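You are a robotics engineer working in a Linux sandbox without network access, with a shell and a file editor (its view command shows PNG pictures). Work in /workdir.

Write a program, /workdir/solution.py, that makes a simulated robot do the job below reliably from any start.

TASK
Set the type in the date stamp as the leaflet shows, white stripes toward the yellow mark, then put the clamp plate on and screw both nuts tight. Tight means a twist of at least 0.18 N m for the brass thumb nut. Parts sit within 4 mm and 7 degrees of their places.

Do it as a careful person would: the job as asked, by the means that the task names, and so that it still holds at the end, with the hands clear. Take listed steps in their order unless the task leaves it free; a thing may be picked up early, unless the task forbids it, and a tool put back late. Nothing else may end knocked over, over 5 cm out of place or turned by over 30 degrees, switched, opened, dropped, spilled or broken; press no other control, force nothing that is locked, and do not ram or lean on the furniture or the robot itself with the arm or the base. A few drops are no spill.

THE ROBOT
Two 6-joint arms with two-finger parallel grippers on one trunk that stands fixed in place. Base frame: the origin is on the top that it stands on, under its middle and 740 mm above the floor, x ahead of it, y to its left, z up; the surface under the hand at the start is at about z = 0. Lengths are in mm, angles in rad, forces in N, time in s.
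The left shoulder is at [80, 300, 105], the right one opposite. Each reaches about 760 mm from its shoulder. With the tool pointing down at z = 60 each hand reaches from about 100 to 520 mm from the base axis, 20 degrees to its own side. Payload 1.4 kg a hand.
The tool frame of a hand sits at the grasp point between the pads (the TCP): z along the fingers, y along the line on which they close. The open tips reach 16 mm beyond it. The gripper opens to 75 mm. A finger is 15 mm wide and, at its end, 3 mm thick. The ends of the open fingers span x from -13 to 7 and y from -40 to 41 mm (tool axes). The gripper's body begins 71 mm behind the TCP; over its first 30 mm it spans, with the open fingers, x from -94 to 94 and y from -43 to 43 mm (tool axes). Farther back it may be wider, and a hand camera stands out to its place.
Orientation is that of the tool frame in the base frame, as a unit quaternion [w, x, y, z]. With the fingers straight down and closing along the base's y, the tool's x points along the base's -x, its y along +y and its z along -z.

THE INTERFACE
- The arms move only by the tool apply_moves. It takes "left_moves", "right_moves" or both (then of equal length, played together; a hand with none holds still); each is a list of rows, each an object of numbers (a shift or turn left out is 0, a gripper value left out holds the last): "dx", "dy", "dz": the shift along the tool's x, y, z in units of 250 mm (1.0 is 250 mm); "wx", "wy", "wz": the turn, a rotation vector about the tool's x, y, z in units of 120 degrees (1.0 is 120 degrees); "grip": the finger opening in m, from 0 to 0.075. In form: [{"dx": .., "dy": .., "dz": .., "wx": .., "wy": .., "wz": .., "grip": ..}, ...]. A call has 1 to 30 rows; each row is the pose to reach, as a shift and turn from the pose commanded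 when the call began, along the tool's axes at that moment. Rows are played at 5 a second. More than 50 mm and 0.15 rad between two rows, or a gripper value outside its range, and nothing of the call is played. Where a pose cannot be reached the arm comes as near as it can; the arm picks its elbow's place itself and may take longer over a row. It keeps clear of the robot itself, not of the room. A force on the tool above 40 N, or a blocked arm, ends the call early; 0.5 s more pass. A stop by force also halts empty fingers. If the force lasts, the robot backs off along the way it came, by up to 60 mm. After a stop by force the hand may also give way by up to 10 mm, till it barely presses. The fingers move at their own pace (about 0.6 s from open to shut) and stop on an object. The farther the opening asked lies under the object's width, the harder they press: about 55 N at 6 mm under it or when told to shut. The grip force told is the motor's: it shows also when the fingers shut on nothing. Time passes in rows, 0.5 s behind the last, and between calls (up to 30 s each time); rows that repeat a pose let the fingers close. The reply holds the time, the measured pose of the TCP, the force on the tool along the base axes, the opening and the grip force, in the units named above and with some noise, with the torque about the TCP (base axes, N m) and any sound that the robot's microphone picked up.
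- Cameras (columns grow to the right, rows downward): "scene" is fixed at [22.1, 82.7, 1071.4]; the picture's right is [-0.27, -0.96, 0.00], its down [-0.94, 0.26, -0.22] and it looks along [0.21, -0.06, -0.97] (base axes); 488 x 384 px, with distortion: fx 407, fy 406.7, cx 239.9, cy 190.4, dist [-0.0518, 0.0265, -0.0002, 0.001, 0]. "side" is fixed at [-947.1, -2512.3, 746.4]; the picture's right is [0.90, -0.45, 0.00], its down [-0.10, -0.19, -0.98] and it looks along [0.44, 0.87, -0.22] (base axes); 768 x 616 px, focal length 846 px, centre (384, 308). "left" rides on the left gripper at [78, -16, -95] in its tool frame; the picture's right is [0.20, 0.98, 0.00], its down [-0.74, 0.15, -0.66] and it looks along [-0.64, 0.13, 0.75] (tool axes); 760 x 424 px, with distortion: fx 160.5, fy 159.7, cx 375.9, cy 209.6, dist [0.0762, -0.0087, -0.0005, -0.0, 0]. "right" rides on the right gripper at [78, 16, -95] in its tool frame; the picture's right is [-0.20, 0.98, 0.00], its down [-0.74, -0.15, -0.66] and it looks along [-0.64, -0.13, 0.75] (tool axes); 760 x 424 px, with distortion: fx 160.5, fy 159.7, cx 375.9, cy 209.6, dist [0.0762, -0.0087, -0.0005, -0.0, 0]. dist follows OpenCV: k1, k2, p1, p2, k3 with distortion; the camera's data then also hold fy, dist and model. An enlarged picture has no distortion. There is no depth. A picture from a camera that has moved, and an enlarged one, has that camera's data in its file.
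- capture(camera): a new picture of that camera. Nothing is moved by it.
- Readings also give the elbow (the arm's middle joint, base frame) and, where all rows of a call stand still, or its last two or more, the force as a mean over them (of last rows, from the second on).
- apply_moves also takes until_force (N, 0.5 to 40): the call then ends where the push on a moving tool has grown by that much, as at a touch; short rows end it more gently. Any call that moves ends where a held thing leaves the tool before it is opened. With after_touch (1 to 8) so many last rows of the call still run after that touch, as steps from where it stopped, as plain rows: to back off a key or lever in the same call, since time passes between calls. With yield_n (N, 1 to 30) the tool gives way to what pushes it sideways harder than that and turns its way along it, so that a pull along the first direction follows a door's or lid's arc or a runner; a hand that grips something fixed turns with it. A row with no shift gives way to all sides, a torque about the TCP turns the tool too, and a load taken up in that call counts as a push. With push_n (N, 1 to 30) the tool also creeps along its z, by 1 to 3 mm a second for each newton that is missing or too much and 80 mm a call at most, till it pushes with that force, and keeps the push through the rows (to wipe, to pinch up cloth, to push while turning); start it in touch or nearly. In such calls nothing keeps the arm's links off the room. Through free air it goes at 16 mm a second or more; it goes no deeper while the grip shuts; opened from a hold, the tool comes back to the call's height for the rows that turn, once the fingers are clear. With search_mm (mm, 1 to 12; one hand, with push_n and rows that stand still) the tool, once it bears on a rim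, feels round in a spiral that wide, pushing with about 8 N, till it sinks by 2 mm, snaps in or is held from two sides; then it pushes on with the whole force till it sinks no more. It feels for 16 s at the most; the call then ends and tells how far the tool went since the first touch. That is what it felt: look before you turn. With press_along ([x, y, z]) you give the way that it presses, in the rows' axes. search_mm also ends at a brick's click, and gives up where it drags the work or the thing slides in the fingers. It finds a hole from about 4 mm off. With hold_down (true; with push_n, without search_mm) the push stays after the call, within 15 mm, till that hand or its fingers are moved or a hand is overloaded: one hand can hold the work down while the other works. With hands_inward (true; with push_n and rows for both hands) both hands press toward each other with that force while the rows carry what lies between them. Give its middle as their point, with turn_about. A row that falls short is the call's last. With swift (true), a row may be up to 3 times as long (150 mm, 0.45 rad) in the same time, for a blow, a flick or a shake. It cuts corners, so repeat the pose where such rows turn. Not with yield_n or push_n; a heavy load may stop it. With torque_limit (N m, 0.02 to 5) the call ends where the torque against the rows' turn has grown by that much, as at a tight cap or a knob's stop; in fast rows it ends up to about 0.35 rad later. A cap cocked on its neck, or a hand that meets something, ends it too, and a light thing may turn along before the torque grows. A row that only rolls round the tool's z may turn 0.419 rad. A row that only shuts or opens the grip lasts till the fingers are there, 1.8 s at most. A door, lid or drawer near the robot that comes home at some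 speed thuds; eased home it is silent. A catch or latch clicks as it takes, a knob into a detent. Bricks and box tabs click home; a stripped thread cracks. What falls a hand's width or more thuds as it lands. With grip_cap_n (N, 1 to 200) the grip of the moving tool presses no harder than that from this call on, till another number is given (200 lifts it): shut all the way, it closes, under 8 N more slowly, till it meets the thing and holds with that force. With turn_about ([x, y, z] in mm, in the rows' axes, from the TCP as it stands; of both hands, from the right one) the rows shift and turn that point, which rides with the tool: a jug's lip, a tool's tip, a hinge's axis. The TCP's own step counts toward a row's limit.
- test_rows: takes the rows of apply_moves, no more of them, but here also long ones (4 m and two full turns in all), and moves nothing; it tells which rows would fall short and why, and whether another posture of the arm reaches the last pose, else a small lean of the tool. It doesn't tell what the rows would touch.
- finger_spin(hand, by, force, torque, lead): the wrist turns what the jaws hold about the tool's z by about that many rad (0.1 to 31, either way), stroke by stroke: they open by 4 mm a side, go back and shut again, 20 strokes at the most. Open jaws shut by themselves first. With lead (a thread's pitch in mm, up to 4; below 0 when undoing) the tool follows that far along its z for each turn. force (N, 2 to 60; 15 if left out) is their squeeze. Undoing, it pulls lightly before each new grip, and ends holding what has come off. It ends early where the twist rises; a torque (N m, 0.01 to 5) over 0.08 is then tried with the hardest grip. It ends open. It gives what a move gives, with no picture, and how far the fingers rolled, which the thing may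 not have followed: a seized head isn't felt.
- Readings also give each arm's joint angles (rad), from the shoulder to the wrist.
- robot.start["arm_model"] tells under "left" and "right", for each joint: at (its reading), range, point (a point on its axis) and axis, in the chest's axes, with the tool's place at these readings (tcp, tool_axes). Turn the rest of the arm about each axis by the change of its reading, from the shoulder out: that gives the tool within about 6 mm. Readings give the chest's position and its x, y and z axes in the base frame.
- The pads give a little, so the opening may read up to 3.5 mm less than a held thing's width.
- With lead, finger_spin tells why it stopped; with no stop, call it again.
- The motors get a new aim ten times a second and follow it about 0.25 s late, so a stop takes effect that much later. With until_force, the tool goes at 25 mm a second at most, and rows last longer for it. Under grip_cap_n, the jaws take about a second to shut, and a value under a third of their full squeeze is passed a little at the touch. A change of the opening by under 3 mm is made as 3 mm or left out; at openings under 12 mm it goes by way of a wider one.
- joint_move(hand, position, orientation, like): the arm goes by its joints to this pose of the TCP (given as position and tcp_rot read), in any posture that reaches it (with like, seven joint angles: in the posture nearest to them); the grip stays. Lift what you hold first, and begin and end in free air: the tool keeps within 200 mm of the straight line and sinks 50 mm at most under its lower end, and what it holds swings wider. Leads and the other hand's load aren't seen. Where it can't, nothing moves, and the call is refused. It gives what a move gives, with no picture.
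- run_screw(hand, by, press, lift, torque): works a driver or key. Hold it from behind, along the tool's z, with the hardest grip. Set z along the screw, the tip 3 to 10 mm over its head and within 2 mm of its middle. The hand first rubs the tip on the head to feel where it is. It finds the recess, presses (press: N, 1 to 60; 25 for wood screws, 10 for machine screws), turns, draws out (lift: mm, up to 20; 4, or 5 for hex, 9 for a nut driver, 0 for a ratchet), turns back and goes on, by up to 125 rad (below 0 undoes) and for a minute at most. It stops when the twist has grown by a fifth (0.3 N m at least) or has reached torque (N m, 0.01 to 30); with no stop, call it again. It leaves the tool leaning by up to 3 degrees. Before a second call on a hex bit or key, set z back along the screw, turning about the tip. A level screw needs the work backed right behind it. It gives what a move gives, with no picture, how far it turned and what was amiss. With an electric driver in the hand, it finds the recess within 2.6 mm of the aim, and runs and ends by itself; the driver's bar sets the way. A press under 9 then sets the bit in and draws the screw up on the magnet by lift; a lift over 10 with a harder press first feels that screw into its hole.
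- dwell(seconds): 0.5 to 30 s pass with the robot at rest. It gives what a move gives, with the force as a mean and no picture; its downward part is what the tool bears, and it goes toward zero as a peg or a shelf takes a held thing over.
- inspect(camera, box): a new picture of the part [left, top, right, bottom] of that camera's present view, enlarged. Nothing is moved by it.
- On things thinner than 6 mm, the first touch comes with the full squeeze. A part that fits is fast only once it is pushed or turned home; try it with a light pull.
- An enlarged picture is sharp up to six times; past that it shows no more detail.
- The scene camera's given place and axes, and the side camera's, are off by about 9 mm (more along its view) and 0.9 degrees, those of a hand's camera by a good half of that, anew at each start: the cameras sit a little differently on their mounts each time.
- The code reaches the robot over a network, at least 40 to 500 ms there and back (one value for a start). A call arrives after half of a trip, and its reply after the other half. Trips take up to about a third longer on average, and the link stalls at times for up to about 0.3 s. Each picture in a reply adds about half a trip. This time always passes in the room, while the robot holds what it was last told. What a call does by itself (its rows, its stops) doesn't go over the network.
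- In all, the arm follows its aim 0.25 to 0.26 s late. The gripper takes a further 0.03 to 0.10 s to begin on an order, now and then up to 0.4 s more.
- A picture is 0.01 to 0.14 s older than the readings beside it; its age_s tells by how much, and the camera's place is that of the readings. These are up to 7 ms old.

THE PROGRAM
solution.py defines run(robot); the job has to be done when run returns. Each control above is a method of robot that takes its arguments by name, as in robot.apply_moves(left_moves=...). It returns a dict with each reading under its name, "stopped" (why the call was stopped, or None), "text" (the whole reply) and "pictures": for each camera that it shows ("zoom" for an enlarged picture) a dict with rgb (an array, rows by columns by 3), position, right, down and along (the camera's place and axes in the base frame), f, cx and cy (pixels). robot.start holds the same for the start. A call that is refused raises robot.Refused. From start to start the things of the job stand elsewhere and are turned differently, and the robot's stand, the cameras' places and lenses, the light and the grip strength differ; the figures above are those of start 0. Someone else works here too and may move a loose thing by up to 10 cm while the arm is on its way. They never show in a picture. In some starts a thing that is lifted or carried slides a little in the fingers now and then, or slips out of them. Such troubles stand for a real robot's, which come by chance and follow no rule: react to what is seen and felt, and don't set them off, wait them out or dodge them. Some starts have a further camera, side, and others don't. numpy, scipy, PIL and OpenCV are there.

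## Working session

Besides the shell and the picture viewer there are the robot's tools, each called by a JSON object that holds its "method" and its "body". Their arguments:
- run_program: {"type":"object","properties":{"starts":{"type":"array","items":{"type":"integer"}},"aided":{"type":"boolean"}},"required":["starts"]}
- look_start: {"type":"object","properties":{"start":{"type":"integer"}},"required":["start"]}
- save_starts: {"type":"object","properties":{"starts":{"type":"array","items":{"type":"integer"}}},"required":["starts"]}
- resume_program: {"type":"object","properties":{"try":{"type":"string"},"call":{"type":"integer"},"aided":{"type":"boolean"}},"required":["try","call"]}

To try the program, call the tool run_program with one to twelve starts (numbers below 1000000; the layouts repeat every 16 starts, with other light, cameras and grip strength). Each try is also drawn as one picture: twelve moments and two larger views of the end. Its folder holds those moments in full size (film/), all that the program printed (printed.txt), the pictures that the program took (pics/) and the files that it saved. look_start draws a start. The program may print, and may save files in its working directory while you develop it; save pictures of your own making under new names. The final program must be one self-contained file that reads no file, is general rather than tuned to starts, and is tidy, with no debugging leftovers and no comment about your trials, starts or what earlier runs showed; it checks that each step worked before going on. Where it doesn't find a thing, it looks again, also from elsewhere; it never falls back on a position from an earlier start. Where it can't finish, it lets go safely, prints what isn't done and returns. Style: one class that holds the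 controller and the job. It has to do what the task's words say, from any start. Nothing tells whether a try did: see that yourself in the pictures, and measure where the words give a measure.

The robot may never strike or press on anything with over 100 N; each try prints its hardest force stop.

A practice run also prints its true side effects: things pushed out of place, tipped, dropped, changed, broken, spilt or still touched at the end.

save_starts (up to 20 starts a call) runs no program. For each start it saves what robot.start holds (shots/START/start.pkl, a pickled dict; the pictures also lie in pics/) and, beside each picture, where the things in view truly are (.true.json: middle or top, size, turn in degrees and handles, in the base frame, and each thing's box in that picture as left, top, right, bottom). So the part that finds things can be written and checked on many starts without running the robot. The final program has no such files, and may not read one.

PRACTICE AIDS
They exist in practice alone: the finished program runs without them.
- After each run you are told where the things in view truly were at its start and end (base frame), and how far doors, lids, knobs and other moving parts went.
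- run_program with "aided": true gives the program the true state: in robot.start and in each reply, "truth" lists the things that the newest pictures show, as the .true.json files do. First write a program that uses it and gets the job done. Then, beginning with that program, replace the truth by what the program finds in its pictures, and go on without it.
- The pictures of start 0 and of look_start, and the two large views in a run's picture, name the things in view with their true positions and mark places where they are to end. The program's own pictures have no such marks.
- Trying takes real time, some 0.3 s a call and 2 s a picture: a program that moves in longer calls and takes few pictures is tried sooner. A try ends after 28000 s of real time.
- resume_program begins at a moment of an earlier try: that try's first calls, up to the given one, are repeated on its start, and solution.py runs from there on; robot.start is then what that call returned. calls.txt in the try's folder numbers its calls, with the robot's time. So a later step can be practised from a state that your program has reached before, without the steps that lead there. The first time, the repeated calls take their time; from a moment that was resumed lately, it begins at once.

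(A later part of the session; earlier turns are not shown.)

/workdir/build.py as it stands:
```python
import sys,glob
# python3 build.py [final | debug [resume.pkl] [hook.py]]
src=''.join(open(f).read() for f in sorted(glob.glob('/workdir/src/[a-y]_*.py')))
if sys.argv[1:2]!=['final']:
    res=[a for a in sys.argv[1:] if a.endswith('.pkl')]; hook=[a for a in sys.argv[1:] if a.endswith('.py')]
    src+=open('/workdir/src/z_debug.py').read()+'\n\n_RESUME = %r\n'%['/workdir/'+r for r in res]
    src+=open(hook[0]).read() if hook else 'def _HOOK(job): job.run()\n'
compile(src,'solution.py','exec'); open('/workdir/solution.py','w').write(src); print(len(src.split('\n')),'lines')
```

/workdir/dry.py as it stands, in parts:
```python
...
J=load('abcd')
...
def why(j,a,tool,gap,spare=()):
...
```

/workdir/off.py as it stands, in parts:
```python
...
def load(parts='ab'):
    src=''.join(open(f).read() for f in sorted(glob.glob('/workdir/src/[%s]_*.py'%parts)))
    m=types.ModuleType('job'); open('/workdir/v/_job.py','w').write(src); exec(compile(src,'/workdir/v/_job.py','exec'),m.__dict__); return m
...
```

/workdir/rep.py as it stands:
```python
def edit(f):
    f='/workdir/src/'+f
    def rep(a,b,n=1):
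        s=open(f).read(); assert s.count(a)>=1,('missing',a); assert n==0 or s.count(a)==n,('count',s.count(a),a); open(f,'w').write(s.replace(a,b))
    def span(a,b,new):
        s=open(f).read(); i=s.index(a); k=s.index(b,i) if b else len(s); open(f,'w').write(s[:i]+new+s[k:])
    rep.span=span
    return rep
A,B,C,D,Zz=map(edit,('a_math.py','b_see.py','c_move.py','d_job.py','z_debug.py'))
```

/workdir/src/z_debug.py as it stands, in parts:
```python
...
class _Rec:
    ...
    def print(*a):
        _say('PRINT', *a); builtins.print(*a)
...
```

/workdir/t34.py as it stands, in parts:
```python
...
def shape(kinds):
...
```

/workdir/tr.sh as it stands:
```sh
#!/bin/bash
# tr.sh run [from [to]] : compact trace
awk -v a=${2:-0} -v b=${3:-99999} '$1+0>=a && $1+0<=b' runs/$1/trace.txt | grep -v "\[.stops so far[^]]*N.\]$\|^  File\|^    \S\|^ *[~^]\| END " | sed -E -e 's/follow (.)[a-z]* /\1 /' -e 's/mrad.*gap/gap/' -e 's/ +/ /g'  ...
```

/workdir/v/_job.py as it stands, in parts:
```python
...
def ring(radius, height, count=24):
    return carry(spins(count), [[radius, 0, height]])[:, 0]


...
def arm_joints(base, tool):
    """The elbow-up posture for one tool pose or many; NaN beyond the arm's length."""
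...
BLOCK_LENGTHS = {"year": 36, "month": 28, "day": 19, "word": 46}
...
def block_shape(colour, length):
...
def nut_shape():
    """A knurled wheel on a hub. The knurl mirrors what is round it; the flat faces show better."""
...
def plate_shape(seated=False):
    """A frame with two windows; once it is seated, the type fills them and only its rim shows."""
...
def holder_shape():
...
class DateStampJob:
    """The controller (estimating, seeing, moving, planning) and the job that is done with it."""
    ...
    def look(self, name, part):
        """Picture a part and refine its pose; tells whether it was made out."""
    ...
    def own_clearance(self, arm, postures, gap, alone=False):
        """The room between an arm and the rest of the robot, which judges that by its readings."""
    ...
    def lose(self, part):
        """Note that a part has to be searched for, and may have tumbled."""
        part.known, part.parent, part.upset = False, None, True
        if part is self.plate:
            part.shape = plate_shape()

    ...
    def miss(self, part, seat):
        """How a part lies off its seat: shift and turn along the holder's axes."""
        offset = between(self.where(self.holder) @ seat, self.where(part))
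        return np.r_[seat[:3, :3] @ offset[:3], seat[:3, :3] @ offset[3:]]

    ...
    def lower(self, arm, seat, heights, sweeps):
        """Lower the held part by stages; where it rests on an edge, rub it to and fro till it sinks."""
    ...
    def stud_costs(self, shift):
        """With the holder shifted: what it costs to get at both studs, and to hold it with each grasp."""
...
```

```bash
cd /workdir; grep -n "doesn't go into" runs/038_start96/trace.txt runs/038_start111/trace.txt | cut -c1-100; for r in 96 111; do echo == $r; grep -E "insert_block|miss .* month|doesn't go|hold \[" runs/038_start$r/trace.txt | cut -c1-110 | grep -B3 -A1 -E "miss .* month" | head -70; done
```

```text
runs/038_start96/trace.txt:264: 125 p63   147.1 PRINT Trouble: the red month block doesn't go into i
runs/038_start111/trace.txt:304: 138 p79   169.0 PRINT Trouble: the red month block doesn't go into 
runs/038_start111/trace.txt:331: 154 p82   198.2 PRINT Trouble: the red month block doesn't go into 
runs/038_start111/trace.txt:589: 288 p121  392.6 PRINT Trouble: the blue month block doesn't go into
== 96
 111 p60   115.5    hold [  -3.1   -0.3   30.7    0.3 -179.9   -0.4]
 111 p60   115.5  > insert_block left
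 114 p62   119.7    hold [  -3.    -0.3   30.5    0.2 -179.9   -0.3]
 115 p62   121.9    miss red month block [-7.76  1.86 21.14  0.69  0.07  0.09]
 119 p63   125.9    miss red month block [ 0.37 -0.91  7.9  -0.18  0.03  0.02]
 120 p63   130.3    miss red month block [ 0.24 -0.78  6.36  0.06  0.24  0.02]
 121 p63   131.6    miss red month block [ 0.68 -0.89  5.61 -0.88 -0.15  0.03]
 122 p63   136.4    miss red month block [ 0.51 -0.87  5.3  -0.54 -0.19  0.14]
 123 p63   140.6    miss red month block [-0.02 -1.23  5.31 -0.54 -0.18 -0.21]
 125 p63   147.1    miss red month block [ 1.59 -1.06  5.01 -0.9  -0.38  0.02]
 125 p63   147.1 PRINT Trouble: the red month block doesn't go into its slot.
 126 p63   148.4  > insert_block left
 129 p65   149.4    hold [  -2.9   -0.3   30.4    0.1 -179.9   -0.2]
 130 p65   151.6    miss red month block [-7.35  0.69 24.14  0.31  0.04  0.07]
 137 p66   158.8    miss red month block [ 0.15  0.25  5.8   0.07 -0.14 -0.04]
 138 p66   160.2    miss red month block [ 0.62 -0.79  4.7  -0.28 -0.11  0.08]
 139 p66   164.8    miss red month block [ 0.49 -0.84  5.47 -0.4  -0.22 -0.03]
 140 p66   168.9    miss red month block [-1.03 -1.32  5.44 -0.87 -0.32 -0.14]
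 146 p66   179.8    miss red month block [ 0.86 -0.74  1.56 -0.18 -0.34 -0.39]
 150 p68   182.6    miss red month block [ 0.63 -0.22  0.12 -0.46  0.07 -0.12]
 161 p71   197.7    hold [   6.5   -0.4   32.2 -178.8    0.2   18.8]
--
 254 p99   315.0    hold [  -5.     0.3   30.1   -0.2 -178.9    0.6]
 254 p99   315.0  > insert_block right
 257 p101  320.4    hold [  -4.9    0.3   30.    -0.3 -179.     0.6]
 258 p101  322.6    miss blue month block [-7.21 -0.56 25.56 -0.14  0.19  0.09]
 265 p102  329.9    miss blue month block [-0.1  -0.71  5.18  0.14 -0.19  0.04]
 266 p102  331.2    miss blue month block [-0.11 -0.64 -0.05  0.03 -0.07  0.04]
 270 p104  333.9    miss blue month block [-0.66 -0.18 -0.2  -0.12 -0.31  0.04]
 281 p107  347.4    hold [  3.    0.3  29.3 179.8   0.1  -0.2]
--
 311 p115  390.8    hold [ -3.7   0.3  32.1  -0.1 179.8  -0.9]
 311 p115  390.8  > insert_block right
 314 p117  394.3    hold [ -3.6   0.3  31.8  -0.1 179.7  -1. ]
 326 p122  406.9    miss red month block [ 0.65 -0.22  0.13 -0.43  0.1  -0.12]
 326 p122  406.9    miss blue month block [-0.66 -0.18 -0.2  -0.14 -0.3   0.04]
 337 p125  421.3    hold [ -2.1   0.1  17.9 179.9  -0.4   0.4]
--
 367 p134  459.5    hold [  -0.7    0.2   18.2 -173.9   46.3   -0.1]
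 476 p153  709.7    hold [   0.2    0.1   17.3 -142.7 -109.4   -0.3]
 480 p155  719.0    hold [   0.2    0.1   17.3 -142.8 -109.4   -0.2]
 578 p171  945.9    miss red month block [ 0.65 -0.22  0.13 -0.43  0.1  -0.12]
 578 p171  945.9    miss blue month block [-0.66 -0.17 -0.21 -0.17 -0.3   0.04]
== 111
 124 p76   138.0    hold [  -3.8   -0.3   29.7    0.1 -178.7   -0.4]
 124 p76   138.0  > insert_block left
 127 p78   143.4    hold [  -3.5   -0.2   29.3    0.1 -178.7   -0.3]
 128 p78   146.1    miss red month block [-6.71 -0.09 26.13 -0.41  0.23  0.03]
 133 p79   152.3    miss red month block [ 0.27  0.3   4.98  0.16  0.01 -0.  ]
 134 p79   153.7    miss red month block [ 0.33  0.49  4.21  0.32 -0.02  0.16]
 135 p79   158.3    miss red month block [0.02 1.23 4.16 0.67 0.07 0.  ]
 136 p79   162.4    miss red month block [-0.11  1.38  4.15  0.57  0.01  0.26]
 138 p79   169.0    miss red month block [ 1.14  0.62  4.08  0.47 -0.46 -0.1 ]
 138 p79   169.0 PRINT Trouble: the red month block doesn't go into its slot.
 139 p79   170.7  > insert_block left
 142 p81   171.8    hold [  -3.4   -0.2   29.1    0.1 -178.6   -0.2]
 143 p81   174.5    miss red month block [-6.85 -0.87 25.75 -0.34 -0.09  0.01]
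 149 p82   181.6    miss red month block [ 0.62  0.09  4.95 -0.07 -0.02 -0.18]
 150 p82   182.9    miss red month block [ 0.69  0.26  4.18  0.09 -0.05 -0.28]
 151 p82   187.5    miss red month block [-0.2   0.77  4.27  0.67 -0.09 -0.02]
 152 p82   191.6    miss red month block [-0.68  0.57  4.21  0.38  0.14 -0.02]
 154 p82   198.2    miss red month block [ 0.48  0.56  3.96  0.54 -0.31  0.23]
 154 p82   198.2 PRINT Trouble: the red month block doesn't go into its slot.
--
 174 p86   228.8    hold [  4.7   0.3  31.4 179.7   0.1   1.3]
 175 p86   230.7  > insert_block left
 178 p88   233.7    hold [  4.5   0.3  31.1 179.8   0.2   1.2]
 179 p88   236.2    miss red month block [-7.73 -0.54 25.57 -0.18  0.01  0.04]
 186 p89   244.7    miss red month block [-0.77 -0.3   3.7  -0.06  0.09 -0.04]
 187 p89   246.0    miss red month block [-0.31 -0.23 -1.4   0.1   0.05 -0.19]
 191 p91   248.8    miss red month block [ 0.83 -0.16 -0.65  0.14  0.33 -0.34]
 201 p94   264.9    hold [   6.4    0.1   31.4 -179.9    0.4    0.4]
--
 274 p118  361.3    hold [  -4.8   -0.3   30.    -0.1 -179.6   -0.5]
 274 p118  361.3  > insert_block left
 277 p120  367.4    hold [  -4.7   -0.2   29.9   -0.  -179.6   -0.4]
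 278 p120  370.1    miss blue month block [-8.71 -0.28 25.75 -0.19  0.43  0.11]
 283 p121  376.0    miss blue month block [ 0.08  0.64  4.25 -0.03 -0.01 -0.28]
 284 p121  377.2    miss blue month block [-1.3   0.74  3.51  0.17  0.52  0.15]
 285 p121  381.9    miss blue month block [ 0.77  0.76  3.47  0.54 -0.47  0.14]
 286 p121  385.8    miss blue month block [ 0.08  1.41  3.56  0.7  -0.09  0.15]
 288 p121  392.6    miss blue month block [ 1.14  0.77  3.49  0.42 -0.68 -0.18]
 288 p121  392.6 PRINT Trouble: the blue month block doesn't go into its slot.
 289 p121  394.3  > insert_block left
 292 p123  395.4    hold [  -4.6   -0.2   29.8    0.  -179.5   -0.4]
 293 p123  398.2    miss blue month block [-6.88 -0.52 25.56 -0.17  0.15  0.08]
 297 p124  403.2    miss blue month block [-0.31  0.49  4.35 -0.02  0.14  0.07]
 298 p124  404.4    miss blue month block [-0.29  0.23 -0.67 -0.02  0.14  0.07]
 302 p126  407.2    miss blue month block [-1.26  0.08 -0.53  0.05 -0.93 -0.23]
 314 p129  423.8    hold [ -0.    8.5  28.3 102.8 102.8 -39.1]
--
 356 p141  491.8    hold [  3.5   0.1  33.  178.8  -0.1  19.3]
 356 p141  491.8  > insert_block left
 360 p143  498.9    hold [  3.6   0.2  33.1 178.8  -0.1  19.3]
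 376 p148  520.0    miss red month block [ 0.81 -0.16 -0.64  0.15  0.32 -0.33]
 376 p148  520.0    miss blue month block [-1.27  0.06 -0.55  0.09 -0.94 -0.23]
 386 p151  533.7    hold [  -0.9    0.1   17.8   -0.6 -179.7    0.1]
--
 414 p160  578.9    hold [ -0.6  -0.2  19.6 173.6  46.7   0. ]
 521 p179  837.1    hold [ -0.5  -0.5  17.3 155.9  89.9  -0.1]
 525 p181  845.6    hold [ -0.5  -0.6  17.1 155.9  89.9  -0.2]
 623 p197 1079.1    miss red month block [ 0.82 -0.16 -0.66  0.11  0.32 -0.32]
 623 p197 1079.1    miss blue month block [-1.26  0.07 -0.54  0.07 -0.94 -0.23]
```

```bash
cd /workdir; python3 - <<'E'
from rep import *
D("""            if self.lower(arm, seat, (depth - 5.5, -1), [(0, 5, 0), (4, 0, 0), (0, 7, 0.04)]):
                return""","""            self.lower(arm, seat, (depth - 5.5, -1), [(0, 5, 0), (4, 0, 0), (0, 7, 0.04)])
            if self.miss(arm.held, seat)[2] < depth - 4:    # a finger may rest on the neighbour
                return""")
D("""        if not self.look(arm.name, nut):
            raise RuntimeError(f"{nut.name} isn't seen on its stud")
""","""        nut.unseen = 0 if self.look(arm.name, nut) else nut.unseen + 1
        if nut.unseen > 2:
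            self.lose(nut)
        if nut.unseen:
            raise RuntimeError(f"{nut.name} isn't seen on its stud")
""")
D("nut.idle_twists, nut.small_steps = [0.1], 0","nut.idle_twists, nut.small_steps, nut.unseen = [0.1], 0, 0")
E
python3 build.py; python3 dry.py 9 3; cp -r src snap/src_040
```

```text
2122 lines
The type is set and both nuts are tight.
9 sim 393 cpu 5 18 redday:l12 redmon:l24 redmon:l0 redyea:r0 redyea:l0 redwor:l0 blueda:l0 bluemo:l11 blueye:l42 blueye:l0 bluewo:l0 clampp:l0 nut1:l0 l27/0 l35/0 nut2:l0 l13/0 l31/18
The type is set and both nuts are tight.
3 sim 457 cpu 9 21 redday:l0 redmon:r24 redmon:l0 redyea:l24 redyea:l0 redwor:r42 redwor:l0 blueda:l0 bluemo:r12 bluemo:l0 PUSH:r50 [-14.  69.   0.] blueye:l42 blueye:l0 bluewo:l12 clampp:r20 nut1:r0 r27/0 l35/0 nut2:l0 l27/0 l36/0
```

{"method": "run_program", "body": {"starts": [121,120,115,119,112,113,114,116,117,122,124,127]}}

```text
start 121: the program ran to its end; ended at 1128 s after 808 calls; force stops 0; side effects: none; picture: runs/040_start121/film.png
truly, at the start (base frame, mm): type holder middle [239.0, 195.0, 24.0], turned 171.0 degrees; red word block middle [407.0, 290.0, 17.0], turned 118.0 degrees; red day block middle [516.0, 106.0, 17.0], turned -95.0 degrees; red month block middle [579.0, 315.0, 17.0], turned 27.0 degrees; red year block middle [307.0, -41.0, 17.0], turned -63.0 degrees; blue word block middle [145.0, -122.0, 17.0], turned -23.0 degrees; blue day block middle [445.0, 327.0, 17.0], turned 71.0 degrees; blue month block middle [272.0, -83.0, 17.0], turned 94.0 degrees; blue year block middle [660.0, 355.0, 17.0], turned -71.0 degrees; clamp plate middle [412.0, 111.0, 4.0], turned -127.0 degrees; brass thumb nut middle [522.0, 226.0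, 7.0], turned 13.0 degrees; brass thumb nut middle [152.0, 52.0, 7.0], turned 21.0 degrees; date stamp leaflet middle [551.0, -56.0, 133.0], turned -135.0 degrees
truly, at the end (base frame, mm): type holder middle [239.0, 193.0, 24.0], turned 172.0 degrees; red word block middle [195.0, 184.0, 37.0], turned 172.0 degrees; red day block middle [227.0, 180.0, 37.0], turned 172.0 degrees; red month block middle [251.0, 177.0, 37.0], turned 172.0 degrees; red year block middle [282.0, 172.0, 37.0], turned 172.0 degrees; blue word block middle [200.0, 213.0, 37.0], turned 172.0 degrees; blue day block middle [232.0, 209.0, 37.0], turned 172.0 degrees; blue month block middle [256.0, 206.0, 37.0], turned 172.0 degrees; blue year block middle [287.0, 201.0, 37.0], turned 172.0 degrees; clamp plate middle [240.0, 192.0, 34.0], turned -8.0 degrees; brass thumb nut middle [136.0, 206.0, 45.0], turned -103.0 degrees; brass thumb nut middle [342.0, 179.0, 45.0], turned 102.0 degrees; date stamp leaflet middle [551.0, -56.0, 133.0], turned -135.0 degrees
The type is set and both nuts are tight.
sim 1128 s, wall 1724 s, 808 calls

start 120: the program ran to its end; ended at 1358 s after 876 calls; force stops 0; side effects: none; picture: runs/040_start120/film.png
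truly, at the start (base frame, mm): type holder middle [252.0, 220.0, 24.0], turned -178.0 degrees; red word block middle [345.0, 345.0, 17.0], turned -37.0 degrees; red day block middle [269.0, -150.0, 17.0], turned -23.0 degrees; red month block middle [339.0, 415.0, 17.0], turned 143.0 degrees; red year block middle [413.0, 317.0, 17.0], turned -19.0 degrees; blue word block middle [145.0, 26.0, 17.0], turned -90.0 degrees; blue day block middle [536.0, 379.0, 17.0], turned -167.0 degrees; blue month block middle [194.0, -31.0, 17.0], turned 152.0 degrees; blue year block middle [588.0, 426.0, 17.0], turned -28.0 degrees; clamp plate middle [441.0, 57.0, 4.0], turned 46.0 degrees; brass thumb nut middle [527.0, 290.0, 7.0], turned -5.0 degrees; brass thumb nut middle [293.0, 16.0, 7.0], turned -46.0 degrees; date stamp leaflet middle [551.0, -56.0, 133.0], turned -135.0 degrees
truly, at the end (base frame, mm): type holder middle [251.0, 221.0, 24.0], turned -179.0 degrees; red word block middle [209.0, 205.0, 37.0], turned -179.0 degrees; red day block middle [241.0, 206.0, 37.0], turned -179.0 degrees; red month block middle [265.0, 206.0, 37.0], turned -179.0 degrees; red year block middle [297.0, 207.0, 37.0], turned -179.0 degrees; blue word block middle [208.0, 235.0, 37.0], turned -179.0 degrees; blue day block middle [241.0, 235.0, 37.0], turned -179.0 degrees; blue month block middle [264.0, 236.0, 37.0], turned -179.0 degrees; blue year block middle [296.0, 237.0, 37.0], turned -178.0 degrees; clamp plate middle [250.0, 221.0, 34.0], turned 2.0 degrees; brass thumb nut middle [147.0, 219.0, 45.0], turned 87.0 degrees; brass thumb nut middle [355.0, 223.0, 45.0], turned 176.0 degrees; date stamp leaflet middle [551.0, -56.0, 133.0], turned -135.0 degrees
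Trouble: the blue year block wasn't gripped as planned.
Trouble: the left arm stopped short.
Trouble: the clamp plate doesn't go down over the type and the studs.
Trouble: the clamp plate doesn't go down over the type and the studs.
Trouble: the left arm stopped short.
The type is set and both nuts are tight.
sim 1358 s, wall 2011 s, 876 calls

start 115: the program ran to its end; ended at 1040 s after 647 calls; force stops 0; side effects: none; picture: runs/040_start115/film.png
truly, at the start (base frame, mm): type holder middle [297.0, 127.0, 24.0], turned 99.0 degrees; red word block middle [583.0, -64.0, 17.0], turned -137.0 degrees; red day block middle [127.0, 75.0, 17.0], turned -154.0 degrees; red month block middle [505.0, -55.0, 17.0], turned -148.0 degrees; red year block middle [486.0, -5.0, 17.0], turned 143.0 degrees; blue word block middle [468.0, 103.0, 17.0], turned 99.0 degrees; blue day block middle [331.0, -36.0, 17.0], turned 157.0 degrees; blue month block middle [33.0, 81.0, 17.0], turned 108.0 degrees; blue year block middle [676.0, 32.0, 17.0], turned 144.0 degrees; clamp plate middle [345.0, -118.0, 4.0], turned 175.0 degrees; brass thumb nut middle [524.0, -174.0, 7.0], turned -98.0 degrees; brass thumb nut middle [-7.0, -152.0, 7.0], turned -97.0 degrees; date stamp leaflet middle [374.0, -349.0, 133.0], turned -179.0 degrees
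truly, at the end (base frame, mm): type holder middle [296.0, 127.0, 24.0], turned 99.0 degrees; red word block middle [274.0, 165.0, 37.0], turned 99.0 degrees; red day block middle [279.0, 133.0, 37.0], turned 99.0 degrees; red month block middle [284.0, 110.0, 37.0], turned 99.0 degrees; red year block middle [289.0, 78.0, 37.0], turned 99.0 degrees; blue word block middle [304.0, 169.0, 37.0], turned 99.0 degrees; blue day block middle [309.0, 137.0, 37.0], turned 99.0 degrees; blue month block middle [313.0, 114.0, 37.0], turned 99.0 degrees; blue year block middle [318.0, 82.0, 37.0], turned 99.0 degrees; clamp plate middle [295.0, 125.0, 34.0], turned 99.0 degrees; brass thumb nut middle [313.0, 24.0, 45.0], turned 5.0 degrees; brass thumb nut middle [279.0, 229.0, 45.0], turned -37.0 degrees; date stamp leaflet middle [374.0, -349.0, 133.0], turned -179.0 degrees
Trouble: the blue month block isn't in the fingers as it should be.
Trouble: the blue month block isn't in the fingers as it should be.
Trouble: there is no room to take the nut 1.
The type is set and both nuts are tight.
sim 1040 s, wall 1506 s, 647 calls

start 119: the program ran to its end; ended at 494 s after 442 calls; force stops 0; side effects: none; picture: runs/040_start119/film.png
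truly, at the start (base frame, mm): type holder middle [383.0, -32.0, 24.0], turned -178.0 degrees; red word block middle [651.0, -168.0, 17.0], turned 151.0 degrees; red day block middle [194.0, -153.0, 17.0], turned -83.0 degrees; red month block middle [497.0, 130.0, 17.0], turned 163.0 degrees; red year block middle [91.0, 24.0, 17.0], turned 91.0 degrees; blue word block middle [304.0, -192.0, 17.0], turned -168.0 degrees; blue day block middle [317.0, 137.0, 17.0], turned 40.0 degrees; blue month block middle [-11.0, -107.0, 17.0], turned -124.0 degrees; blue year block middle [634.0, 89.0, 17.0], turned -45.0 degrees; clamp plate middle [414.0, -128.0, 4.0], turned -179.0 degrees; brass thumb nut middle [722.0, -10.0, 7.0], turned -40.0 degrees; brass thumb nut middle [206.0, -30.0, 7.0], turned 167.0 degrees; date stamp leaflet middle [383.0, -343.0, 133.0], turned -177.0 degrees
truly, at the end (base frame, mm): type holder middle [383.0, -32.0, 24.0], turned -178.0 degrees; red word block middle [343.0, -48.0, 37.0], turned -178.0 degrees; red day block middle [375.0, -47.0, 37.0], turned -178.0 degrees; red month block middle [399.0, -46.0, 37.0], turned -178.0 degrees; red year block middle [431.0, -45.0, 37.0], turned -178.0 degrees; blue word block middle [341.0, -18.0, 37.0], turned -178.0 degrees; blue day block middle [375.0, -17.0, 37.0], turned -178.0 degrees; blue month block middle [398.0, -16.0, 37.0], turned -178.0 degrees; blue year block middle [430.0, -15.0, 37.0], turned -178.0 degrees; clamp plate middle [384.0, -32.0, 34.0], turned -178.0 degrees; brass thumb nut middle [658.0, -226.0, 7.0], turned -35.0 degrees; brass thumb nut middle [206.0, -30.0, 7.0], turned 167.0 degrees; date stamp leaflet middle [383.0, -343.0, 133.0], turned -177.0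 degrees
Trouble: no way to handle the nut 1 was found.
Trouble: no way to handle the nut 1 was found.
Trouble: no way to handle the nut 1 was found.
Trouble: no way to handle the nut 1 was found.
Trouble: no way to handle the nut 1 was found.
Trouble: no way to handle the nut 1 was found.
Trouble: no way to handle the nut 1 was found.
Trouble: no way to handle the nut 1 was found.
Trouble: no way to handle the nut 1 was found.
Giving up: the nut 1 isn't in its place.
Not done: nut 1, nut 2.
sim 494 s, wall 794 s, 442 calls

start 112: the program ran to its end; ended at 951 s after 619 calls; force stops 0; side effects: none; picture: runs/040_start112/film.png
truly, at the start (base frame, mm): type holder middle [228.0, -118.0, 24.0], turned 6.0 degrees; red word block middle [346.0, 195.0, 17.0], turned -168.0 degrees; red day block middle [154.0, -296.0, 17.0], turned -116.0 degrees; red month block middle [467.0, 222.0, 17.0], turned -11.0 degrees; red year block middle [442.0, -394.0, 17.0], turned 132.0 degrees; blue word block middle [388.0, -358.0, 17.0], turned 81.0 degrees; blue day block middle [137.0, -32.0, 17.0], turned 34.0 degrees; blue month block middle [208.0, -363.0, 17.0], turned -119.0 degrees; blue year block middle [339.0, 28.0, 17.0], turned -135.0 degrees; clamp plate middle [427.0, -133.0, 4.0], turned -85.0 degrees; brass thumb nut middle [239.0, -22.0, 7.0], turned 37.0 degrees; brass thumb nut middle [299.0, -377.0, 7.0], turned 62.0 degrees; date stamp leaflet middle [603.0, -245.0, 133.0], turned -89.0 degrees
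truly, at the end (base frame, mm): type holder middle [229.0, -117.0, 24.0], turned 5.0 degrees; red word block middle [268.0, -98.0, 37.0], turned 5.0 degrees; red day block middle [235.0, -101.0, 37.0], turned 5.0 degrees; red month block middle [212.0, -104.0, 37.0], turned 5.0 degrees; red year block middle [180.0, -106.0, 37.0], turned 5.0 degrees; blue word block middle [270.0, -128.0, 37.0], turned 5.0 degrees; blue day block middle [238.0, -131.0, 37.0], turned 5.0 degrees; blue month block middle [214.0, -133.0, 37.0], turned 5.0 degrees; blue year block middle [183.0, -136.0, 37.0], turned 5.0 degrees; clamp plate middle [227.0, -116.0, 34.0], turned -175.0 degrees; brass thumb nut middle [125.0, -127.0, 45.0], turned 49.0 degrees; brass thumb nut middle [332.0, -108.0, 45.0], turned -68.0 degrees; date stamp leaflet middle [603.0, -245.0, 133.0], turned -89.0 degrees
Trouble: the clamp plate doesn't go down over the type and the studs.
Trouble: the clamp plate doesn't go down over the type and the studs.
The type is set and both nuts are tight.
sim 951 s, wall 1496 s, 619 calls

start 113: the program ran to its end; ended at 948 s after 579 calls; force stops 0; side effects: none; picture: runs/040_start113/film.png
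truly, at the start (base frame, mm): type holder middle [214.0, -59.0, 24.0], turned -4.0 degrees; red word block middle [299.0, -159.0, 17.0], turned -122.0 degrees; red day block middle [301.0, -211.0, 17.0], turned -173.0 degrees; red month block middle [359.0, 27.0, 17.0], turned -131.0 degrees; red year block middle [393.0, -255.0, 17.0], turned -23.0 degrees; blue word block middle [424.0, -343.0, 17.0], turned -167.0 degrees; blue day block middle [206.0, 204.0, 17.0], turned -26.0 degrees; blue month block middle [306.0, -273.0, 17.0], turned -3.0 degrees; blue year block middle [152.0, 58.0, 17.0], turned -90.0 degrees; clamp plate middle [452.0, 30.0, 4.0], turned -103.0 degrees; brass thumb nut middle [351.0, 209.0, 7.0], turned 105.0 degrees; brass thumb nut middle [352.0, -181.0, 7.0], turned -179.0 degrees; date stamp leaflet middle [629.0, -50.0, 133.0], turned -90.0 degrees
truly, at the end (base frame, mm): type holder middle [214.0, -61.0, 24.0], turned -3.0 degrees; red word block middle [255.0, -49.0, 37.0], turned -3.0 degrees; red day block middle [223.0, -47.0, 37.0], turned -3.0 degrees; red month block middle [199.0, -46.0, 37.0], turned -3.0 degrees; red year block middle [167.0, -44.0, 37.0], turned -3.0 degrees; blue word block middle [253.0, -79.0, 37.0], turned -4.0 degrees; blue day block middle [221.0, -77.0, 37.0], turned -4.0 degrees; blue month block middle [197.0, -76.0, 37.0], turned -3.0 degrees; blue year block middle [165.0, -74.0, 37.0], turned -3.0 degrees; clamp plate middle [213.0, -62.0, 34.0], turned 177.0 degrees; brass thumb nut middle [317.0, -67.0, 45.0], turned 81.0 degrees; brass thumb nut middle [110.0, -55.0, 45.0], turned 161.0 degrees; date stamp leaflet middle [629.0, -50.0, 133.0], turned -90.0 degrees
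Trouble: the red month block isn't where it was.
Trouble: the blue word block has been moved.
The type is set and both nuts are tight.
sim 948 s, wall 1463 s, 579 calls

start 114: the program ran to its end; ended at 955 s after 557 calls; force stops 0; side effects: none; picture: runs/040_start114/film.png
truly, at the start (base frame, mm): type holder middle [317.0, 164.0, 24.0], turned -137.0 degrees; red word block middle [428.0, 401.0, 17.0], turned -67.0 degrees; red day block middle [276.0, -31.0, 17.0], turned 98.0 degrees; red month block middle [245.0, 226.0, 17.0], turned 117.0 degrees; red year block middle [78.0, -110.0, 17.0], turned 161.0 degrees; blue word block middle [157.0, 34.0, 17.0], turned -109.0 degrees; blue day block middle [675.0, 311.0, 17.0], turned -40.0 degrees; blue month block middle [242.0, -106.0, 17.0], turned -16.0 degrees; blue year block middle [549.0, 342.0, 17.0], turned -140.0 degrees; clamp plate middle [405.0, 80.0, 4.0], turned 65.0 degrees; brass thumb nut middle [482.0, 258.0, 7.0], turned 69.0 degrees; brass thumb nut middle [86.0, -37.0, 7.0], turned 28.0 degrees; date stamp leaflet middle [528.0, -63.0, 133.0], turned -133.0 degrees
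truly, at the end (base frame, mm): type holder middle [317.0, 164.0, 24.0], turned -137.0 degrees; red word block middle [297.0, 125.0, 37.0], turned -137.0 degrees; red day block middle [321.0, 147.0, 37.0], turned -137.0 degrees; red month block middle [339.0, 163.0, 37.0], turned -137.0 degrees; red year block middle [362.0, 185.0, 37.0], turned -137.0 degrees; blue word block middle [278.0, 147.0, 37.0], turned -137.0 degrees; blue day block middle [302.0, 169.0, 37.0], turned -137.0 degrees; blue month block middle [319.0, 185.0, 37.0], turned -137.0 degrees; blue year block middle [342.0, 207.0, 37.0], turned -137.0 degrees; clamp plate middle [318.0, 164.0, 34.0], turned 42.0 degrees; brass thumb nut middle [394.0, 235.0, 45.0], turned -115.0 degrees; brass thumb nut middle [241.0, 93.0, 45.0], turned 60.0 degrees; date stamp leaflet middle [528.0, -63.0, 133.0], turned -133.0 degrees
Trouble: the red month block isn't where it was.
The type is set and both nuts are tight.
sim 955 s, wall 1380 s, 557 calls

start 116: the program ran to its end; ended at 856 s after 555 calls; force stops 0; side effects: none; picture: runs/040_start116/film.png
truly, at the start (base frame, mm): type holder middle [300.0, 200.0, 24.0], turned -141.0 degrees; red word block middle [495.0, 552.0, 17.0], turned 70.0 degrees; red day block middle [80.0, 54.0, 17.0], turned -46.0 degrees; red month block middle [543.0, 298.0, 17.0], turned -178.0 degrees; red year block middle [213.0, -67.0, 17.0], turned 87.0 degrees; blue word block middle [263.0, -110.0, 17.0], turned 85.0 degrees; blue day block middle [484.0, 333.0, 17.0], turned -57.0 degrees; blue month block middle [69.0, -141.0, 17.0], turned 86.0 degrees; blue year block middle [474.0, 488.0, 17.0], turned 127.0 degrees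; clamp plate middle [412.0, 177.0, 4.0], turned -139.0 degrees; brass thumb nut middle [420.0, 434.0, 7.0], turned 153.0 degrees; brass thumb nut middle [239.0, 300.0, 7.0], turned 22.0 degrees; date stamp leaflet middle [546.0, 69.0, 133.0], turned -134.0 degrees
truly, at the end (base frame, mm): type holder middle [300.0, 200.0, 24.0], turned -141.0 degrees; red word block middle [278.0, 163.0, 37.0], turned -141.0 degrees; red day block middle [303.0, 183.0, 37.0], turned -141.0 degrees; red month block middle [321.0, 198.0, 37.0], turned -141.0 degrees; red year block middle [346.0, 218.0, 37.0], turned -141.0 degrees; blue word block middle [257.0, 185.0, 37.0], turned -141.0 degrees; blue day block middle [283.0, 205.0, 37.0], turned -141.0 degrees; blue month block middle [301.0, 220.0, 37.0], turned -142.0 degrees; blue year block middle [326.0, 240.0, 37.0], turned -141.0 degrees; clamp plate middle [299.0, 200.0, 34.0], turned -141.0 degrees; brass thumb nut middle [219.0, 134.0, 45.0], turned 75.0 degrees; brass thumb nut middle [381.0, 265.0, 45.0], turned 87.0 degrees; date stamp leaflet middle [546.0, 69.0, 133.0], turned -134.0 degrees
The type is set and both nuts are tight.
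sim 856 s, wall 1292 s, 555 calls

start 117: the program ran to its end; ended at 862 s after 581 calls; force stops 0; side effects: none; picture: runs/040_start117/film.png
truly, at the start (base frame, mm): type holder middle [145.0, 49.0, 24.0], turned 69.0 degrees; red word block middle [302.0, 163.0, 17.0], turned -30.0 degrees; red day block middle [393.0, -324.0, 17.0], turned 100.0 degrees; red month block middle [425.0, 335.0, 17.0], turned 104.0 degrees; red year block middle [491.0, -83.0, 17.0], turned -75.0 degrees; blue word block middle [486.0, -335.0, 17.0], turned 98.0 degrees; blue day block middle [542.0, 203.0, 17.0], turned -84.0 degrees; blue month block middle [226.0, -338.0, 17.0], turned 18.0 degrees; blue year block middle [467.0, 41.0, 17.0], turned -121.0 degrees; clamp plate middle [387.0, -96.0, 4.0], turned -84.0 degrees; brass thumb nut middle [259.0, -53.0, 7.0], turned 19.0 degrees; brass thumb nut middle [148.0, -290.0, 7.0], turned -140.0 degrees; date stamp leaflet middle [629.0, -50.0, 133.0], turned -90.0 degrees
truly, at the end (base frame, mm): type holder middle [146.0, 49.0, 24.0], turned 69.0 degrees; red word block middle [146.0, 92.0, 37.0], turned 69.0 degrees; red day block middle [134.0, 62.0, 37.0], turned 69.0 degrees; red month block middle [126.0, 40.0, 37.0], turned 69.0 degrees; red year block middle [114.0, 10.0, 37.0], turned 69.0 degrees; blue word block middle [174.0, 82.0, 37.0], turned 69.0 degrees; blue day block middle [162.0, 51.0, 37.0], turned 69.0 degrees; blue month block middle [154.0, 29.0, 37.0], turned 69.0 degrees; blue year block middle [143.0, -1.0, 37.0], turned 69.0 degrees; clamp plate middle [146.0, 49.0, 34.0], turned -111.0 degrees; brass thumb nut middle [183.0, 146.0, 45.0], turned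 -140.0 degrees; brass thumb nut middle [109.0, -48.0, 45.0], turned -96.0 degrees; date stamp leaflet middle [629.0, -50.0, 133.0], turned -90.0 degrees
The type is set and both nuts are tight.
sim 862 s, wall 1319 s, 581 calls

start 122: the program ran to its end; ended at 743 s after 523 calls; force stops 0; side effects: none; picture: runs/040_start122/film.png
truly, at the start (base frame, mm): type holder middle [264.0, 221.0, 24.0], turned 50.0 degrees; red word block middle [554.0, 233.0, 17.0], turned 2.0 degrees; red day block middle [304.0, 111.0, 17.0], turned 35.0 degrees; red month block middle [421.0, 265.0, 17.0], turned -147.0 degrees; red year block middle [382.0, 333.0, 17.0], turned 17.0 degrees; blue word block middle [214.0, 25.0, 17.0], turned 72.0 degrees; blue day block middle [605.0, 275.0, 17.0], turned 11.0 degrees; blue month block middle [162.0, 68.0, 17.0], turned -74.0 degrees; blue year block middle [478.0, 456.0, 17.0], turned 49.0 degrees; clamp plate middle [433.0, 122.0, 4.0], turned 41.0 degrees; brass thumb nut middle [444.0, 372.0, 7.0], turned -178.0 degrees; brass thumb nut middle [172.0, -30.0, 7.0], turned 164.0 degrees; date stamp leaflet middle [506.0, -30.0, 133.0], turned -135.0 degrees
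truly, at the end (base frame, mm): type holder middle [264.0, 221.0, 24.0], turned 50.0 degrees; red word block middle [278.0, 261.0, 37.0], turned 50.0 degrees; red day block middle [257.0, 237.0, 37.0], turned 50.0 degrees; red month block middle [242.0, 219.0, 37.0], turned 50.0 degrees; red year block middle [221.0, 194.0, 37.0], turned 50.0 degrees; blue word block middle [302.0, 244.0, 37.0], turned 50.0 degrees; blue day block middle [281.0, 218.0, 37.0], turned 50.0 degrees; blue month block middle [265.0, 200.0, 37.0], turned 50.0 degrees; blue year block middle [245.0, 176.0, 37.0], turned 50.0 degrees; clamp plate middle [263.0, 222.0, 34.0], turned 50.0 degrees; brass thumb nut middle [197.0, 141.0, 45.0], turned -46.0 degrees; brass thumb nut middle [331.0, 300.0, 45.0], turned -134.0 degrees; date stamp leaflet middle [506.0, -30.0, 133.0], turned -135.0 degrees
The type is set and both nuts are tight.
sim 743 s, wall 1193 s, 523 calls

start 124: the program ran to its end; ended at 867 s after 605 calls; force stops 0; side effects: none; picture: runs/040_start124/film.png
truly, at the start (base frame, mm): type holder middle [116.0, -144.0, 24.0], turned 172.0 degrees; red word block middle [150.0, -6.0, 17.0], turned 123.0 degrees; red day block middle [168.0, -221.0, 17.0], turned 119.0 degrees; red month block middle [135.0, 120.0, 17.0], turned 163.0 degrees; red year block middle [235.0, -321.0, 17.0], turned -62.0 degrees; blue word block middle [345.0, -209.0, 17.0], turned -148.0 degrees; blue day block middle [316.0, 261.0, 17.0], turned -150.0 degrees; blue month block middle [203.0, 108.0, 17.0], turned 71.0 degrees; blue year block middle [228.0, 457.0, 17.0], turned -54.0 degrees; clamp plate middle [281.0, 87.0, 4.0], turned 82.0 degrees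; brass thumb nut middle [390.0, 326.0, 7.0], turned -111.0 degrees; brass thumb nut middle [284.0, -128.0, 7.0], turned 15.0 degrees; date stamp leaflet middle [529.0, 50.0, 133.0], turned -90.0 degrees
truly, at the end (base frame, mm): type holder middle [115.0, -145.0, 24.0], turned 172.0 degrees; red word block middle [72.0, -155.0, 37.0], turned 172.0 degrees; red day block middle [105.0, -159.0, 37.0], turned 172.0 degrees; red month block middle [128.0, -162.0, 37.0], turned 172.0 degrees; red year block middle [160.0, -167.0, 37.0], turned 172.0 degrees; blue word block middle [76.0, -125.0, 37.0], turned 172.0 degrees; blue day block middle [108.0, -130.0, 37.0], turned 172.0 degrees; blue month block middle [132.0, -133.0, 37.0], turned 172.0 degrees; blue year block middle [163.0, -137.0, 37.0], turned 172.0 degrees; clamp plate middle [115.0, -146.0, 34.0], turned -8.0 degrees; brass thumb nut middle [12.0, -130.0, 45.0], turned 108.0 degrees; brass thumb nut middle [218.0, -160.0, 45.0], turned -156.0 degrees; date stamp leaflet middle [529.0, 50.0, 133.0], turned -90.0 degrees
The type is set and both nuts are tight.
sim 866 s, wall 1405 s, 605 calls

start 127: the program ran to its end; ended at 756 s after 556 calls; force stops 0; side effects: none; picture: runs/040_start127/film.png
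truly, at the start (base frame, mm): type holder middle [294.0, 296.0, 24.0], turned -65.0 degrees; red word block middle [483.0, 168.0, 17.0], turned 37.0 degrees; red day block middle [111.0, -100.0, 17.0], turned -27.0 degrees; red month block middle [414.0, 351.0, 17.0], turned 51.0 degrees; red year block middle [89.0, 140.0, 17.0], turned 142.0 degrees; blue word block middle [268.0, 83.0, 17.0], turned 135.0 degrees; blue day block middle [460.0, 314.0, 17.0], turned -85.0 degrees; blue month block middle [217.0, 222.0, 17.0], turned 76.0 degrees; blue year block middle [676.0, 283.0, 17.0], turned 94.0 degrees; clamp plate middle [329.0, 24.0, 4.0], turned -127.0 degrees; brass thumb nut middle [508.0, 235.0, 7.0], turned -58.0 degrees; brass thumb nut middle [201.0, 55.0, 7.0], turned -67.0 degrees; date stamp leaflet middle [480.0, -57.0, 133.0], turned -136.0 degrees
truly, at the end (base frame, mm): type holder middle [294.0, 296.0, 24.0], turned -65.0 degrees; red word block middle [325.0, 266.0, 37.0], turned -65.0 degrees; red day block middle [311.0, 295.0, 37.0], turned -65.0 degrees; red month block middle [301.0, 316.0, 37.0], turned -65.0 degrees; red year block middle [287.0, 345.0, 37.0], turned -65.0 degrees; blue word block middle [298.0, 252.0, 37.0], turned -65.0 degrees; blue day block middle [284.0, 282.0, 37.0], turned -65.0 degrees; blue month block middle [274.0, 304.0, 37.0], turned -65.0 degrees; blue year block middle [260.0, 333.0, 37.0], turned -65.0 degrees; clamp plate middle [294.0, 295.0, 34.0], turned 115.0 degrees; brass thumb nut middle [250.0, 390.0, 45.0], turned 172.0 degrees; brass thumb nut middle [338.0, 202.0, 45.0], turned -28.0 degrees; date stamp leaflet middle [480.0, -57.0, 133.0], turned -136.0 degrees
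Trouble: the left arm stopped short.
The type is set and both nuts are tight.
sim 756 s, wall 1207 s, 556 calls
```

```bash
cd /workdir; for s in 121 120; do grep -E "shift_holder|TURN|start_nut|tighten|INSTALL nut" runs/040_start$s/trace.txt | awk '{print $1,$4,$5,$6,$7}' | uniq -c -f1 | head -14; done; ls runs/040_start121/*.pkl | tr '\n' ' '; echo; W=150 ./tr.sh 040_start119 395 440 | grep -v " fit \|^ *[0-9]* p[0-9]* [0-9.]* [lr] \[" | head -60
```

```text
      1 324 INSTALL nut 1 call
      1 324 > shift_holder  
      1 345 > start_nut left 
      1 356 TURN False 27 twist
      1 362 > tighten nut 1
      8 371 TURN False 36 twist
      1 439 TURN True 36 twist
      1 444 INSTALL nut 2 call
      1 455 > start_nut left 
      1 465 TURN False 8 twist
      1 471 > tighten nut 2
     63 477 TURN False 6 twist
      1 802 TURN True 6 twist
      1 471 INSTALL nut 1 call
      1 471 > shift_holder  
      1 494 > start_nut left 
      1 507 TURN False 27 twist
      1 513 > tighten nut 1
      8 522 TURN False 36 twist
      1 590 TURN True 36 twist
      1 595 INSTALL nut 2 call
      1 606 > start_nut left 
      1 617 TURN False 8 twist
      1 623 > tighten nut 2
     44 629 TURN False 8 twist
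      1 855 TURN True 8 twist
      1 859 > tighten nut 2
runs/040_start121/ck_117.pkl runs/040_start121/ck_158.pkl runs/040_start121/ck_180.pkl runs/040_start121/ck_202.pkl runs/040_start121/ck_230.pkl runs/040_start121/ck_272.pkl runs/040_start121/ck_299.pkl runs/040_start121/ck_324.pkl runs/040_start121/ck_444.pkl runs/040_start121/ck_51.pkl runs/040_start121/ck_76.pkl runs/040_start121/log.pkl 
 396 p131 432.2 settle left [ 0.5 1. -0.4] [-0.2 -0.1 -0.2] lag [ -2. -10. 1. 9. 3. 0.]
 400 p131 441.2 > search
 400 p131 441.2 > discover scene
 405 p136 441.2 > park left 0
 406 p136 445.9 > park right 0
 406 p136 445.9 > discover scene
 408 p138 445.9 identify brass [693. -94. 12.] nut 1 [693.2 -94.8 0. -0. -0. -0. ] 0
 408 p138 445.9 plan nut 1 None
 408 p138 445.9 > shove nut 1
 410 p139 454.1 identify brass [682. -93. 12.] nut 1 [692.9 -95. 0.1 0. -0.1 -0. ] 0
 410 p139 454.1 look right nut 1 True [692.9 -95. 0.1 0. -0.1 -0. ] facing 0
 413 p139 456.6 settle right [ 0.3 -0.4 -0.5] [ 0.3 -0.1 0.3] lag [ 3. -10. -2. 1. -4. -6.]
 417 p139 466.1 > search
 417 p139 466.1 > discover scene
 422 p144 466.1 > park left 0
 422 p144 466.1 > park right 0
 423 p144 469.9 > discover scene
 425 p146 469.9 identify brass [ 677. -189. 12.] nut 1 [ 677.5 -190.7 0. -0. -0. -0. ] 0
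 425 p146 469.9 plan nut 1 None
 425 p146 469.9 > shove nut 1
 427 p147 478.6 identify brass [ 673. -191. 12.] nut 1 [ 677.4 -190.6 0.1 -0.1 -0. -0. ] 0
 427 p147 478.6 look right nut 1 True [ 677.4 -190.6 0.1 -0.1 -0. -0. ] facing 0
 430 p147 481.2 settle right [-0.2 -0.9 -0.9] [ 0. -0.1 0.1] lag [ 4. -11. 0. 15. 12. 6.]
 434 p147 488.0 > search
 434 p147 488.0 > discover scene
 439 p152 488.0 > park left 0
 439 p152 488.0 > park right 0
 440 p152 493.9 > discover scene
```

```bash
cd /workdir; cat > ck.py <<'E'
from dry import *
np.set_printoptions(linewidth=200,precision=2,suppress=True)
def job(f):
    j=J.DateStampJob.__new__(J.DateStampJob); vars(j).update(pickle.load(open(f,'rb')))
    for p in j.parts: p.shape=(J.block_shape(p.shape.colour,J.BLOCK_LENGTHS[p.name.split()[1]]) if 'block' in p.name else J.nut_shape() if 'nut' in p.name else J.plate_shape(p.parent is j.holder) if 'plate' in p.name else J.holder_shape())
    return j
E
cat > t49.py <<'E'
from ck import *
for f in ('runs/040_start121/ck_324.pkl','runs/040_start120/ck_471.pkl'):
    j=job(f); print(j.holder.local[:3,3])
    for s in np.vstack([np.zeros(3),J.ring(22,0,12),J.ring(34,0,12)]):
        a,b=j.stud_costs(s)
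        if a<3: print(s,'%.2f'%a,b.ravel())
    T=j.holder.local@j.holder.shape.grasps[0].tool
    print(why(j,j.arms[0],T,70,[j.holder]), j.own_clearance(j.arms[0],J.arm_joints(j.arms[0].base,T),70,True))
E
python3 t49.py
```

```text
[228.62 198.01   0.68]
[0. 0. 0.] 2.24 [ inf  inf  inf  inf 0.38 0.42 0.45 0.73  inf  inf  inf  inf  inf  inf  inf  inf]
[22.  0.  0.] 0.11 [ inf  inf  inf  inf 0.38 0.42 0.45 0.75  inf  inf  inf  inf  inf  inf  inf  inf]
[19.05 11.    0.  ] 1.77 [ inf  inf  inf  inf 0.38 0.42 0.45 0.74  inf  inf  inf  inf  inf  inf  inf  inf]
[-19.05 -11.     0.  ] 2.24 [ inf  inf  inf  inf 2.54 2.57 2.6  2.87  inf  inf  inf  inf  inf  inf  inf  inf]
[-11.   -19.05   0.  ] 0.52 [ inf  inf  inf  inf 2.17 2.2  2.23 2.5   inf  inf  inf  inf  inf  inf  inf  inf]
[ -0. -22.   0.] 0.11 [ inf  inf  inf  inf 1.14 1.17 1.21 1.48  inf  inf  inf  inf  inf  inf  inf  inf]
[ 11.   -19.05   0.  ] 0.11 [ inf  inf  inf  inf 0.38 0.42 0.45 0.74  inf  inf  inf  inf  inf  inf  inf  inf]
[ 19.05 -11.     0.  ] 0.11 [ inf  inf  inf  inf 0.38 0.42 0.45 0.75  inf  inf  inf  inf  inf  inf  inf  inf]
[34.  0.  0.] 0.11 [ inf  inf  inf  inf 0.38 0.42 0.46 0.77  inf  inf  inf  inf  inf  inf  inf  inf]
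[29.44 17.    0.  ] 0.94 [ inf  inf  inf  inf 0.38 0.42 0.46 0.75  inf  inf  inf  inf  inf  inf  inf  inf]
[-29.44 -17.     0.  ] 2.40 [ inf  inf  inf  inf 2.54 2.57 2.6  2.86  inf  inf  inf  inf  inf  inf  inf  inf]
[-17.   -29.44   0.  ] 0.11 [ inf  inf  inf  inf 2.53 2.56 2.6  2.86  inf  inf 2.84  inf  inf  inf  inf  inf]
[ -0. -34.   0.] 0.10 [ inf  inf  inf  inf 1.   1.03 1.07 1.35  inf  inf 1.26  inf  inf  inf  inf  inf]
[ 17.   -29.44   0.  ] 0.10 [ inf  inf  inf  inf 0.38 0.42 0.46 0.75  inf  inf  inf 0.86  inf  inf  inf  inf]
[ 29.44 -17.     0.  ] 0.11 [ inf  inf  inf  inf 0.38 0.42 0.46 0.76  inf  inf  inf 1.    inf  inf  inf  inf]
unreachable 14.844592194636576
[254.25 228.36   0.19]
[0. 0. 0.] 1.95 [ inf  inf  inf  inf 0.38 0.41 0.46 0.78  inf  inf  inf  inf  inf  inf  inf  inf]
[22.  0.  0.] 0.14 [ inf  inf  inf  inf 0.38 0.41 0.47 0.82  inf  inf  inf  inf  inf  inf  inf  inf]
[19.05 11.    0.  ] 1.03 [ inf  inf  inf  inf 0.38 0.41 0.47 0.82  inf  inf  inf  inf  inf  inf  inf  inf]
[11.   19.05  0.  ] 2.42 [ inf  inf  inf  inf 0.38 0.41 0.47 0.8   inf  inf  inf  inf  inf  inf  inf  inf]
[-19.05 -11.     0.  ] 2.42 [ inf  inf  inf  inf 0.74 0.77 0.82 1.11  inf  inf  inf  inf  inf  inf  inf  inf]
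[-11.   -19.05   0.  ] 1.37 [ inf  inf  inf  inf 0.38 0.41 0.46 0.77  inf  inf  inf  inf  inf  inf  inf  inf]
[ -0. -22.   0.] 0.13 [ inf  inf  inf  inf 0.38 0.41 0.46 0.78  inf  inf  inf 0.81  inf  inf  inf  inf]
[ 11.   -19.05   0.  ] 0.13 [ inf  inf  inf  inf 0.38 0.41 0.47 0.8   inf  inf  inf 0.83  inf  inf  inf  inf]
[ 19.05 -11.     0.  ] 0.14 [ inf  inf  inf  inf 0.38 0.41 0.47 0.82  inf  inf  inf  inf  inf  inf  inf  inf]
[34.  0.  0.] 0.14 [ inf  inf  inf  inf 0.38 0.41 0.47 0.86  inf  inf  inf  inf  inf  inf  inf  inf]
[29.44 17.    0.  ] 0.14 [ inf  inf  inf  inf 0.38 0.41 0.47 0.84  inf  inf  inf  inf  inf  inf  inf  inf]
[17.   29.44  0.  ] 2.36 [ inf  inf  inf  inf 0.38 0.41 0.47 0.81  inf  inf  inf  inf  inf  inf  inf  inf]
[-17.   -29.44   0.  ] 0.54 [ inf  inf  inf  inf 0.53 0.56 0.61 0.91  inf  inf  inf  inf  inf  inf  inf  inf]
[ -0. -34.   0.] 0.13 [ inf  inf  inf  inf 0.38 0.41 0.46 0.78  inf  inf  inf 0.75  inf  inf  inf  inf]
[ 17.   -29.44   0.  ] 0.13 [ inf  inf  inf  inf 0.38 0.41 0.47 0.82  inf  inf  inf 0.76  inf  inf  inf  inf]
[ 29.44 -17.     0.  ] 0.14 [ inf  inf  inf  inf 0.38 0.41 0.47 0.85  inf  inf  inf 0.86  inf  inf  inf  inf]
unreachable 11.453422235240154
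```

```bash
cd /workdir; W=170 ./tr.sh 040_start121 324 336 | grep -v " fit " | head -40
```

```text
 324 p125 369.9 holder left True [228.6 198. 0.7 0.2 -0.4 173.3]
 324 p125 369.9 miss clamp plate [-0.26 -0.29 0.09 0.01 -0.05 -0.18]
 324 p125 369.9 INSTALL nut 1 call 324 offsets [array([ 3.1, 0.3, 0.3, 3.3, -2.9, -0.9]), array([ 2.4, -0.5, 0.5, -2.3, -0.6, -3.3])]
 324 p125 369.9 > shift_holder
 325 p125 371.8 l [226.8 197.2 68.3] err [ 1. -0.8 1.6] gap 74.5 F [-1.1, 1.6, 0.6] M 0.02
 326 p126 371.8 holder left True [228.7 197.9 0.7 0.2 -0.4 173.2]
 329 p126 374.9 settle left [-0.3 -0.9 0.3] [ 0.2 -0.2 0.1] lag [ -1. -2. -10. 1. -3. -4.]
 330 p126 377.2 l [225.6 198.5 25.5] err [-0.2 0.3 0.8] gap 74.5 F [0.8, 0.9, 2.3] M -0.03
 331 p126 378.8 grip left 0 62.1
 332 p126 381.2 l [226.8 196.1 26.3] err [-10. 16. 1.2] gap 62.1 F [-5.2, 9.4, -1.7] M 0.08
 333 p126 382.1 l [230. 193.3 27. ] err [ 3.2 -2.8 0.7] gap 74.8 F [-0.8, 1.3, -0.2] M -0.08
 334 p126 383.6 l [231.4 192.5 71.5] err [ 1.4 -0.8 2.5] gap 74.8 F [3.3, 0.7, -1.6] M -0.06
 335 p127 383.6 holder left True [229.3 196.7 0.7 0.2 -0.4 173.4]
 335 p127 383.6 plan nut 1 ('left', array([ -0. , 0. , 19. , 23.5, 178.5, -0. ]), 26)
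 335 p127 383.6 > pick nut 1
 336 p127 386.2 l [148.7 49.9 62.4] err [ 1.7 -1.8 1.4] gap 41.8 F [-0.9, 4.5, 0.0] M -0.04
```

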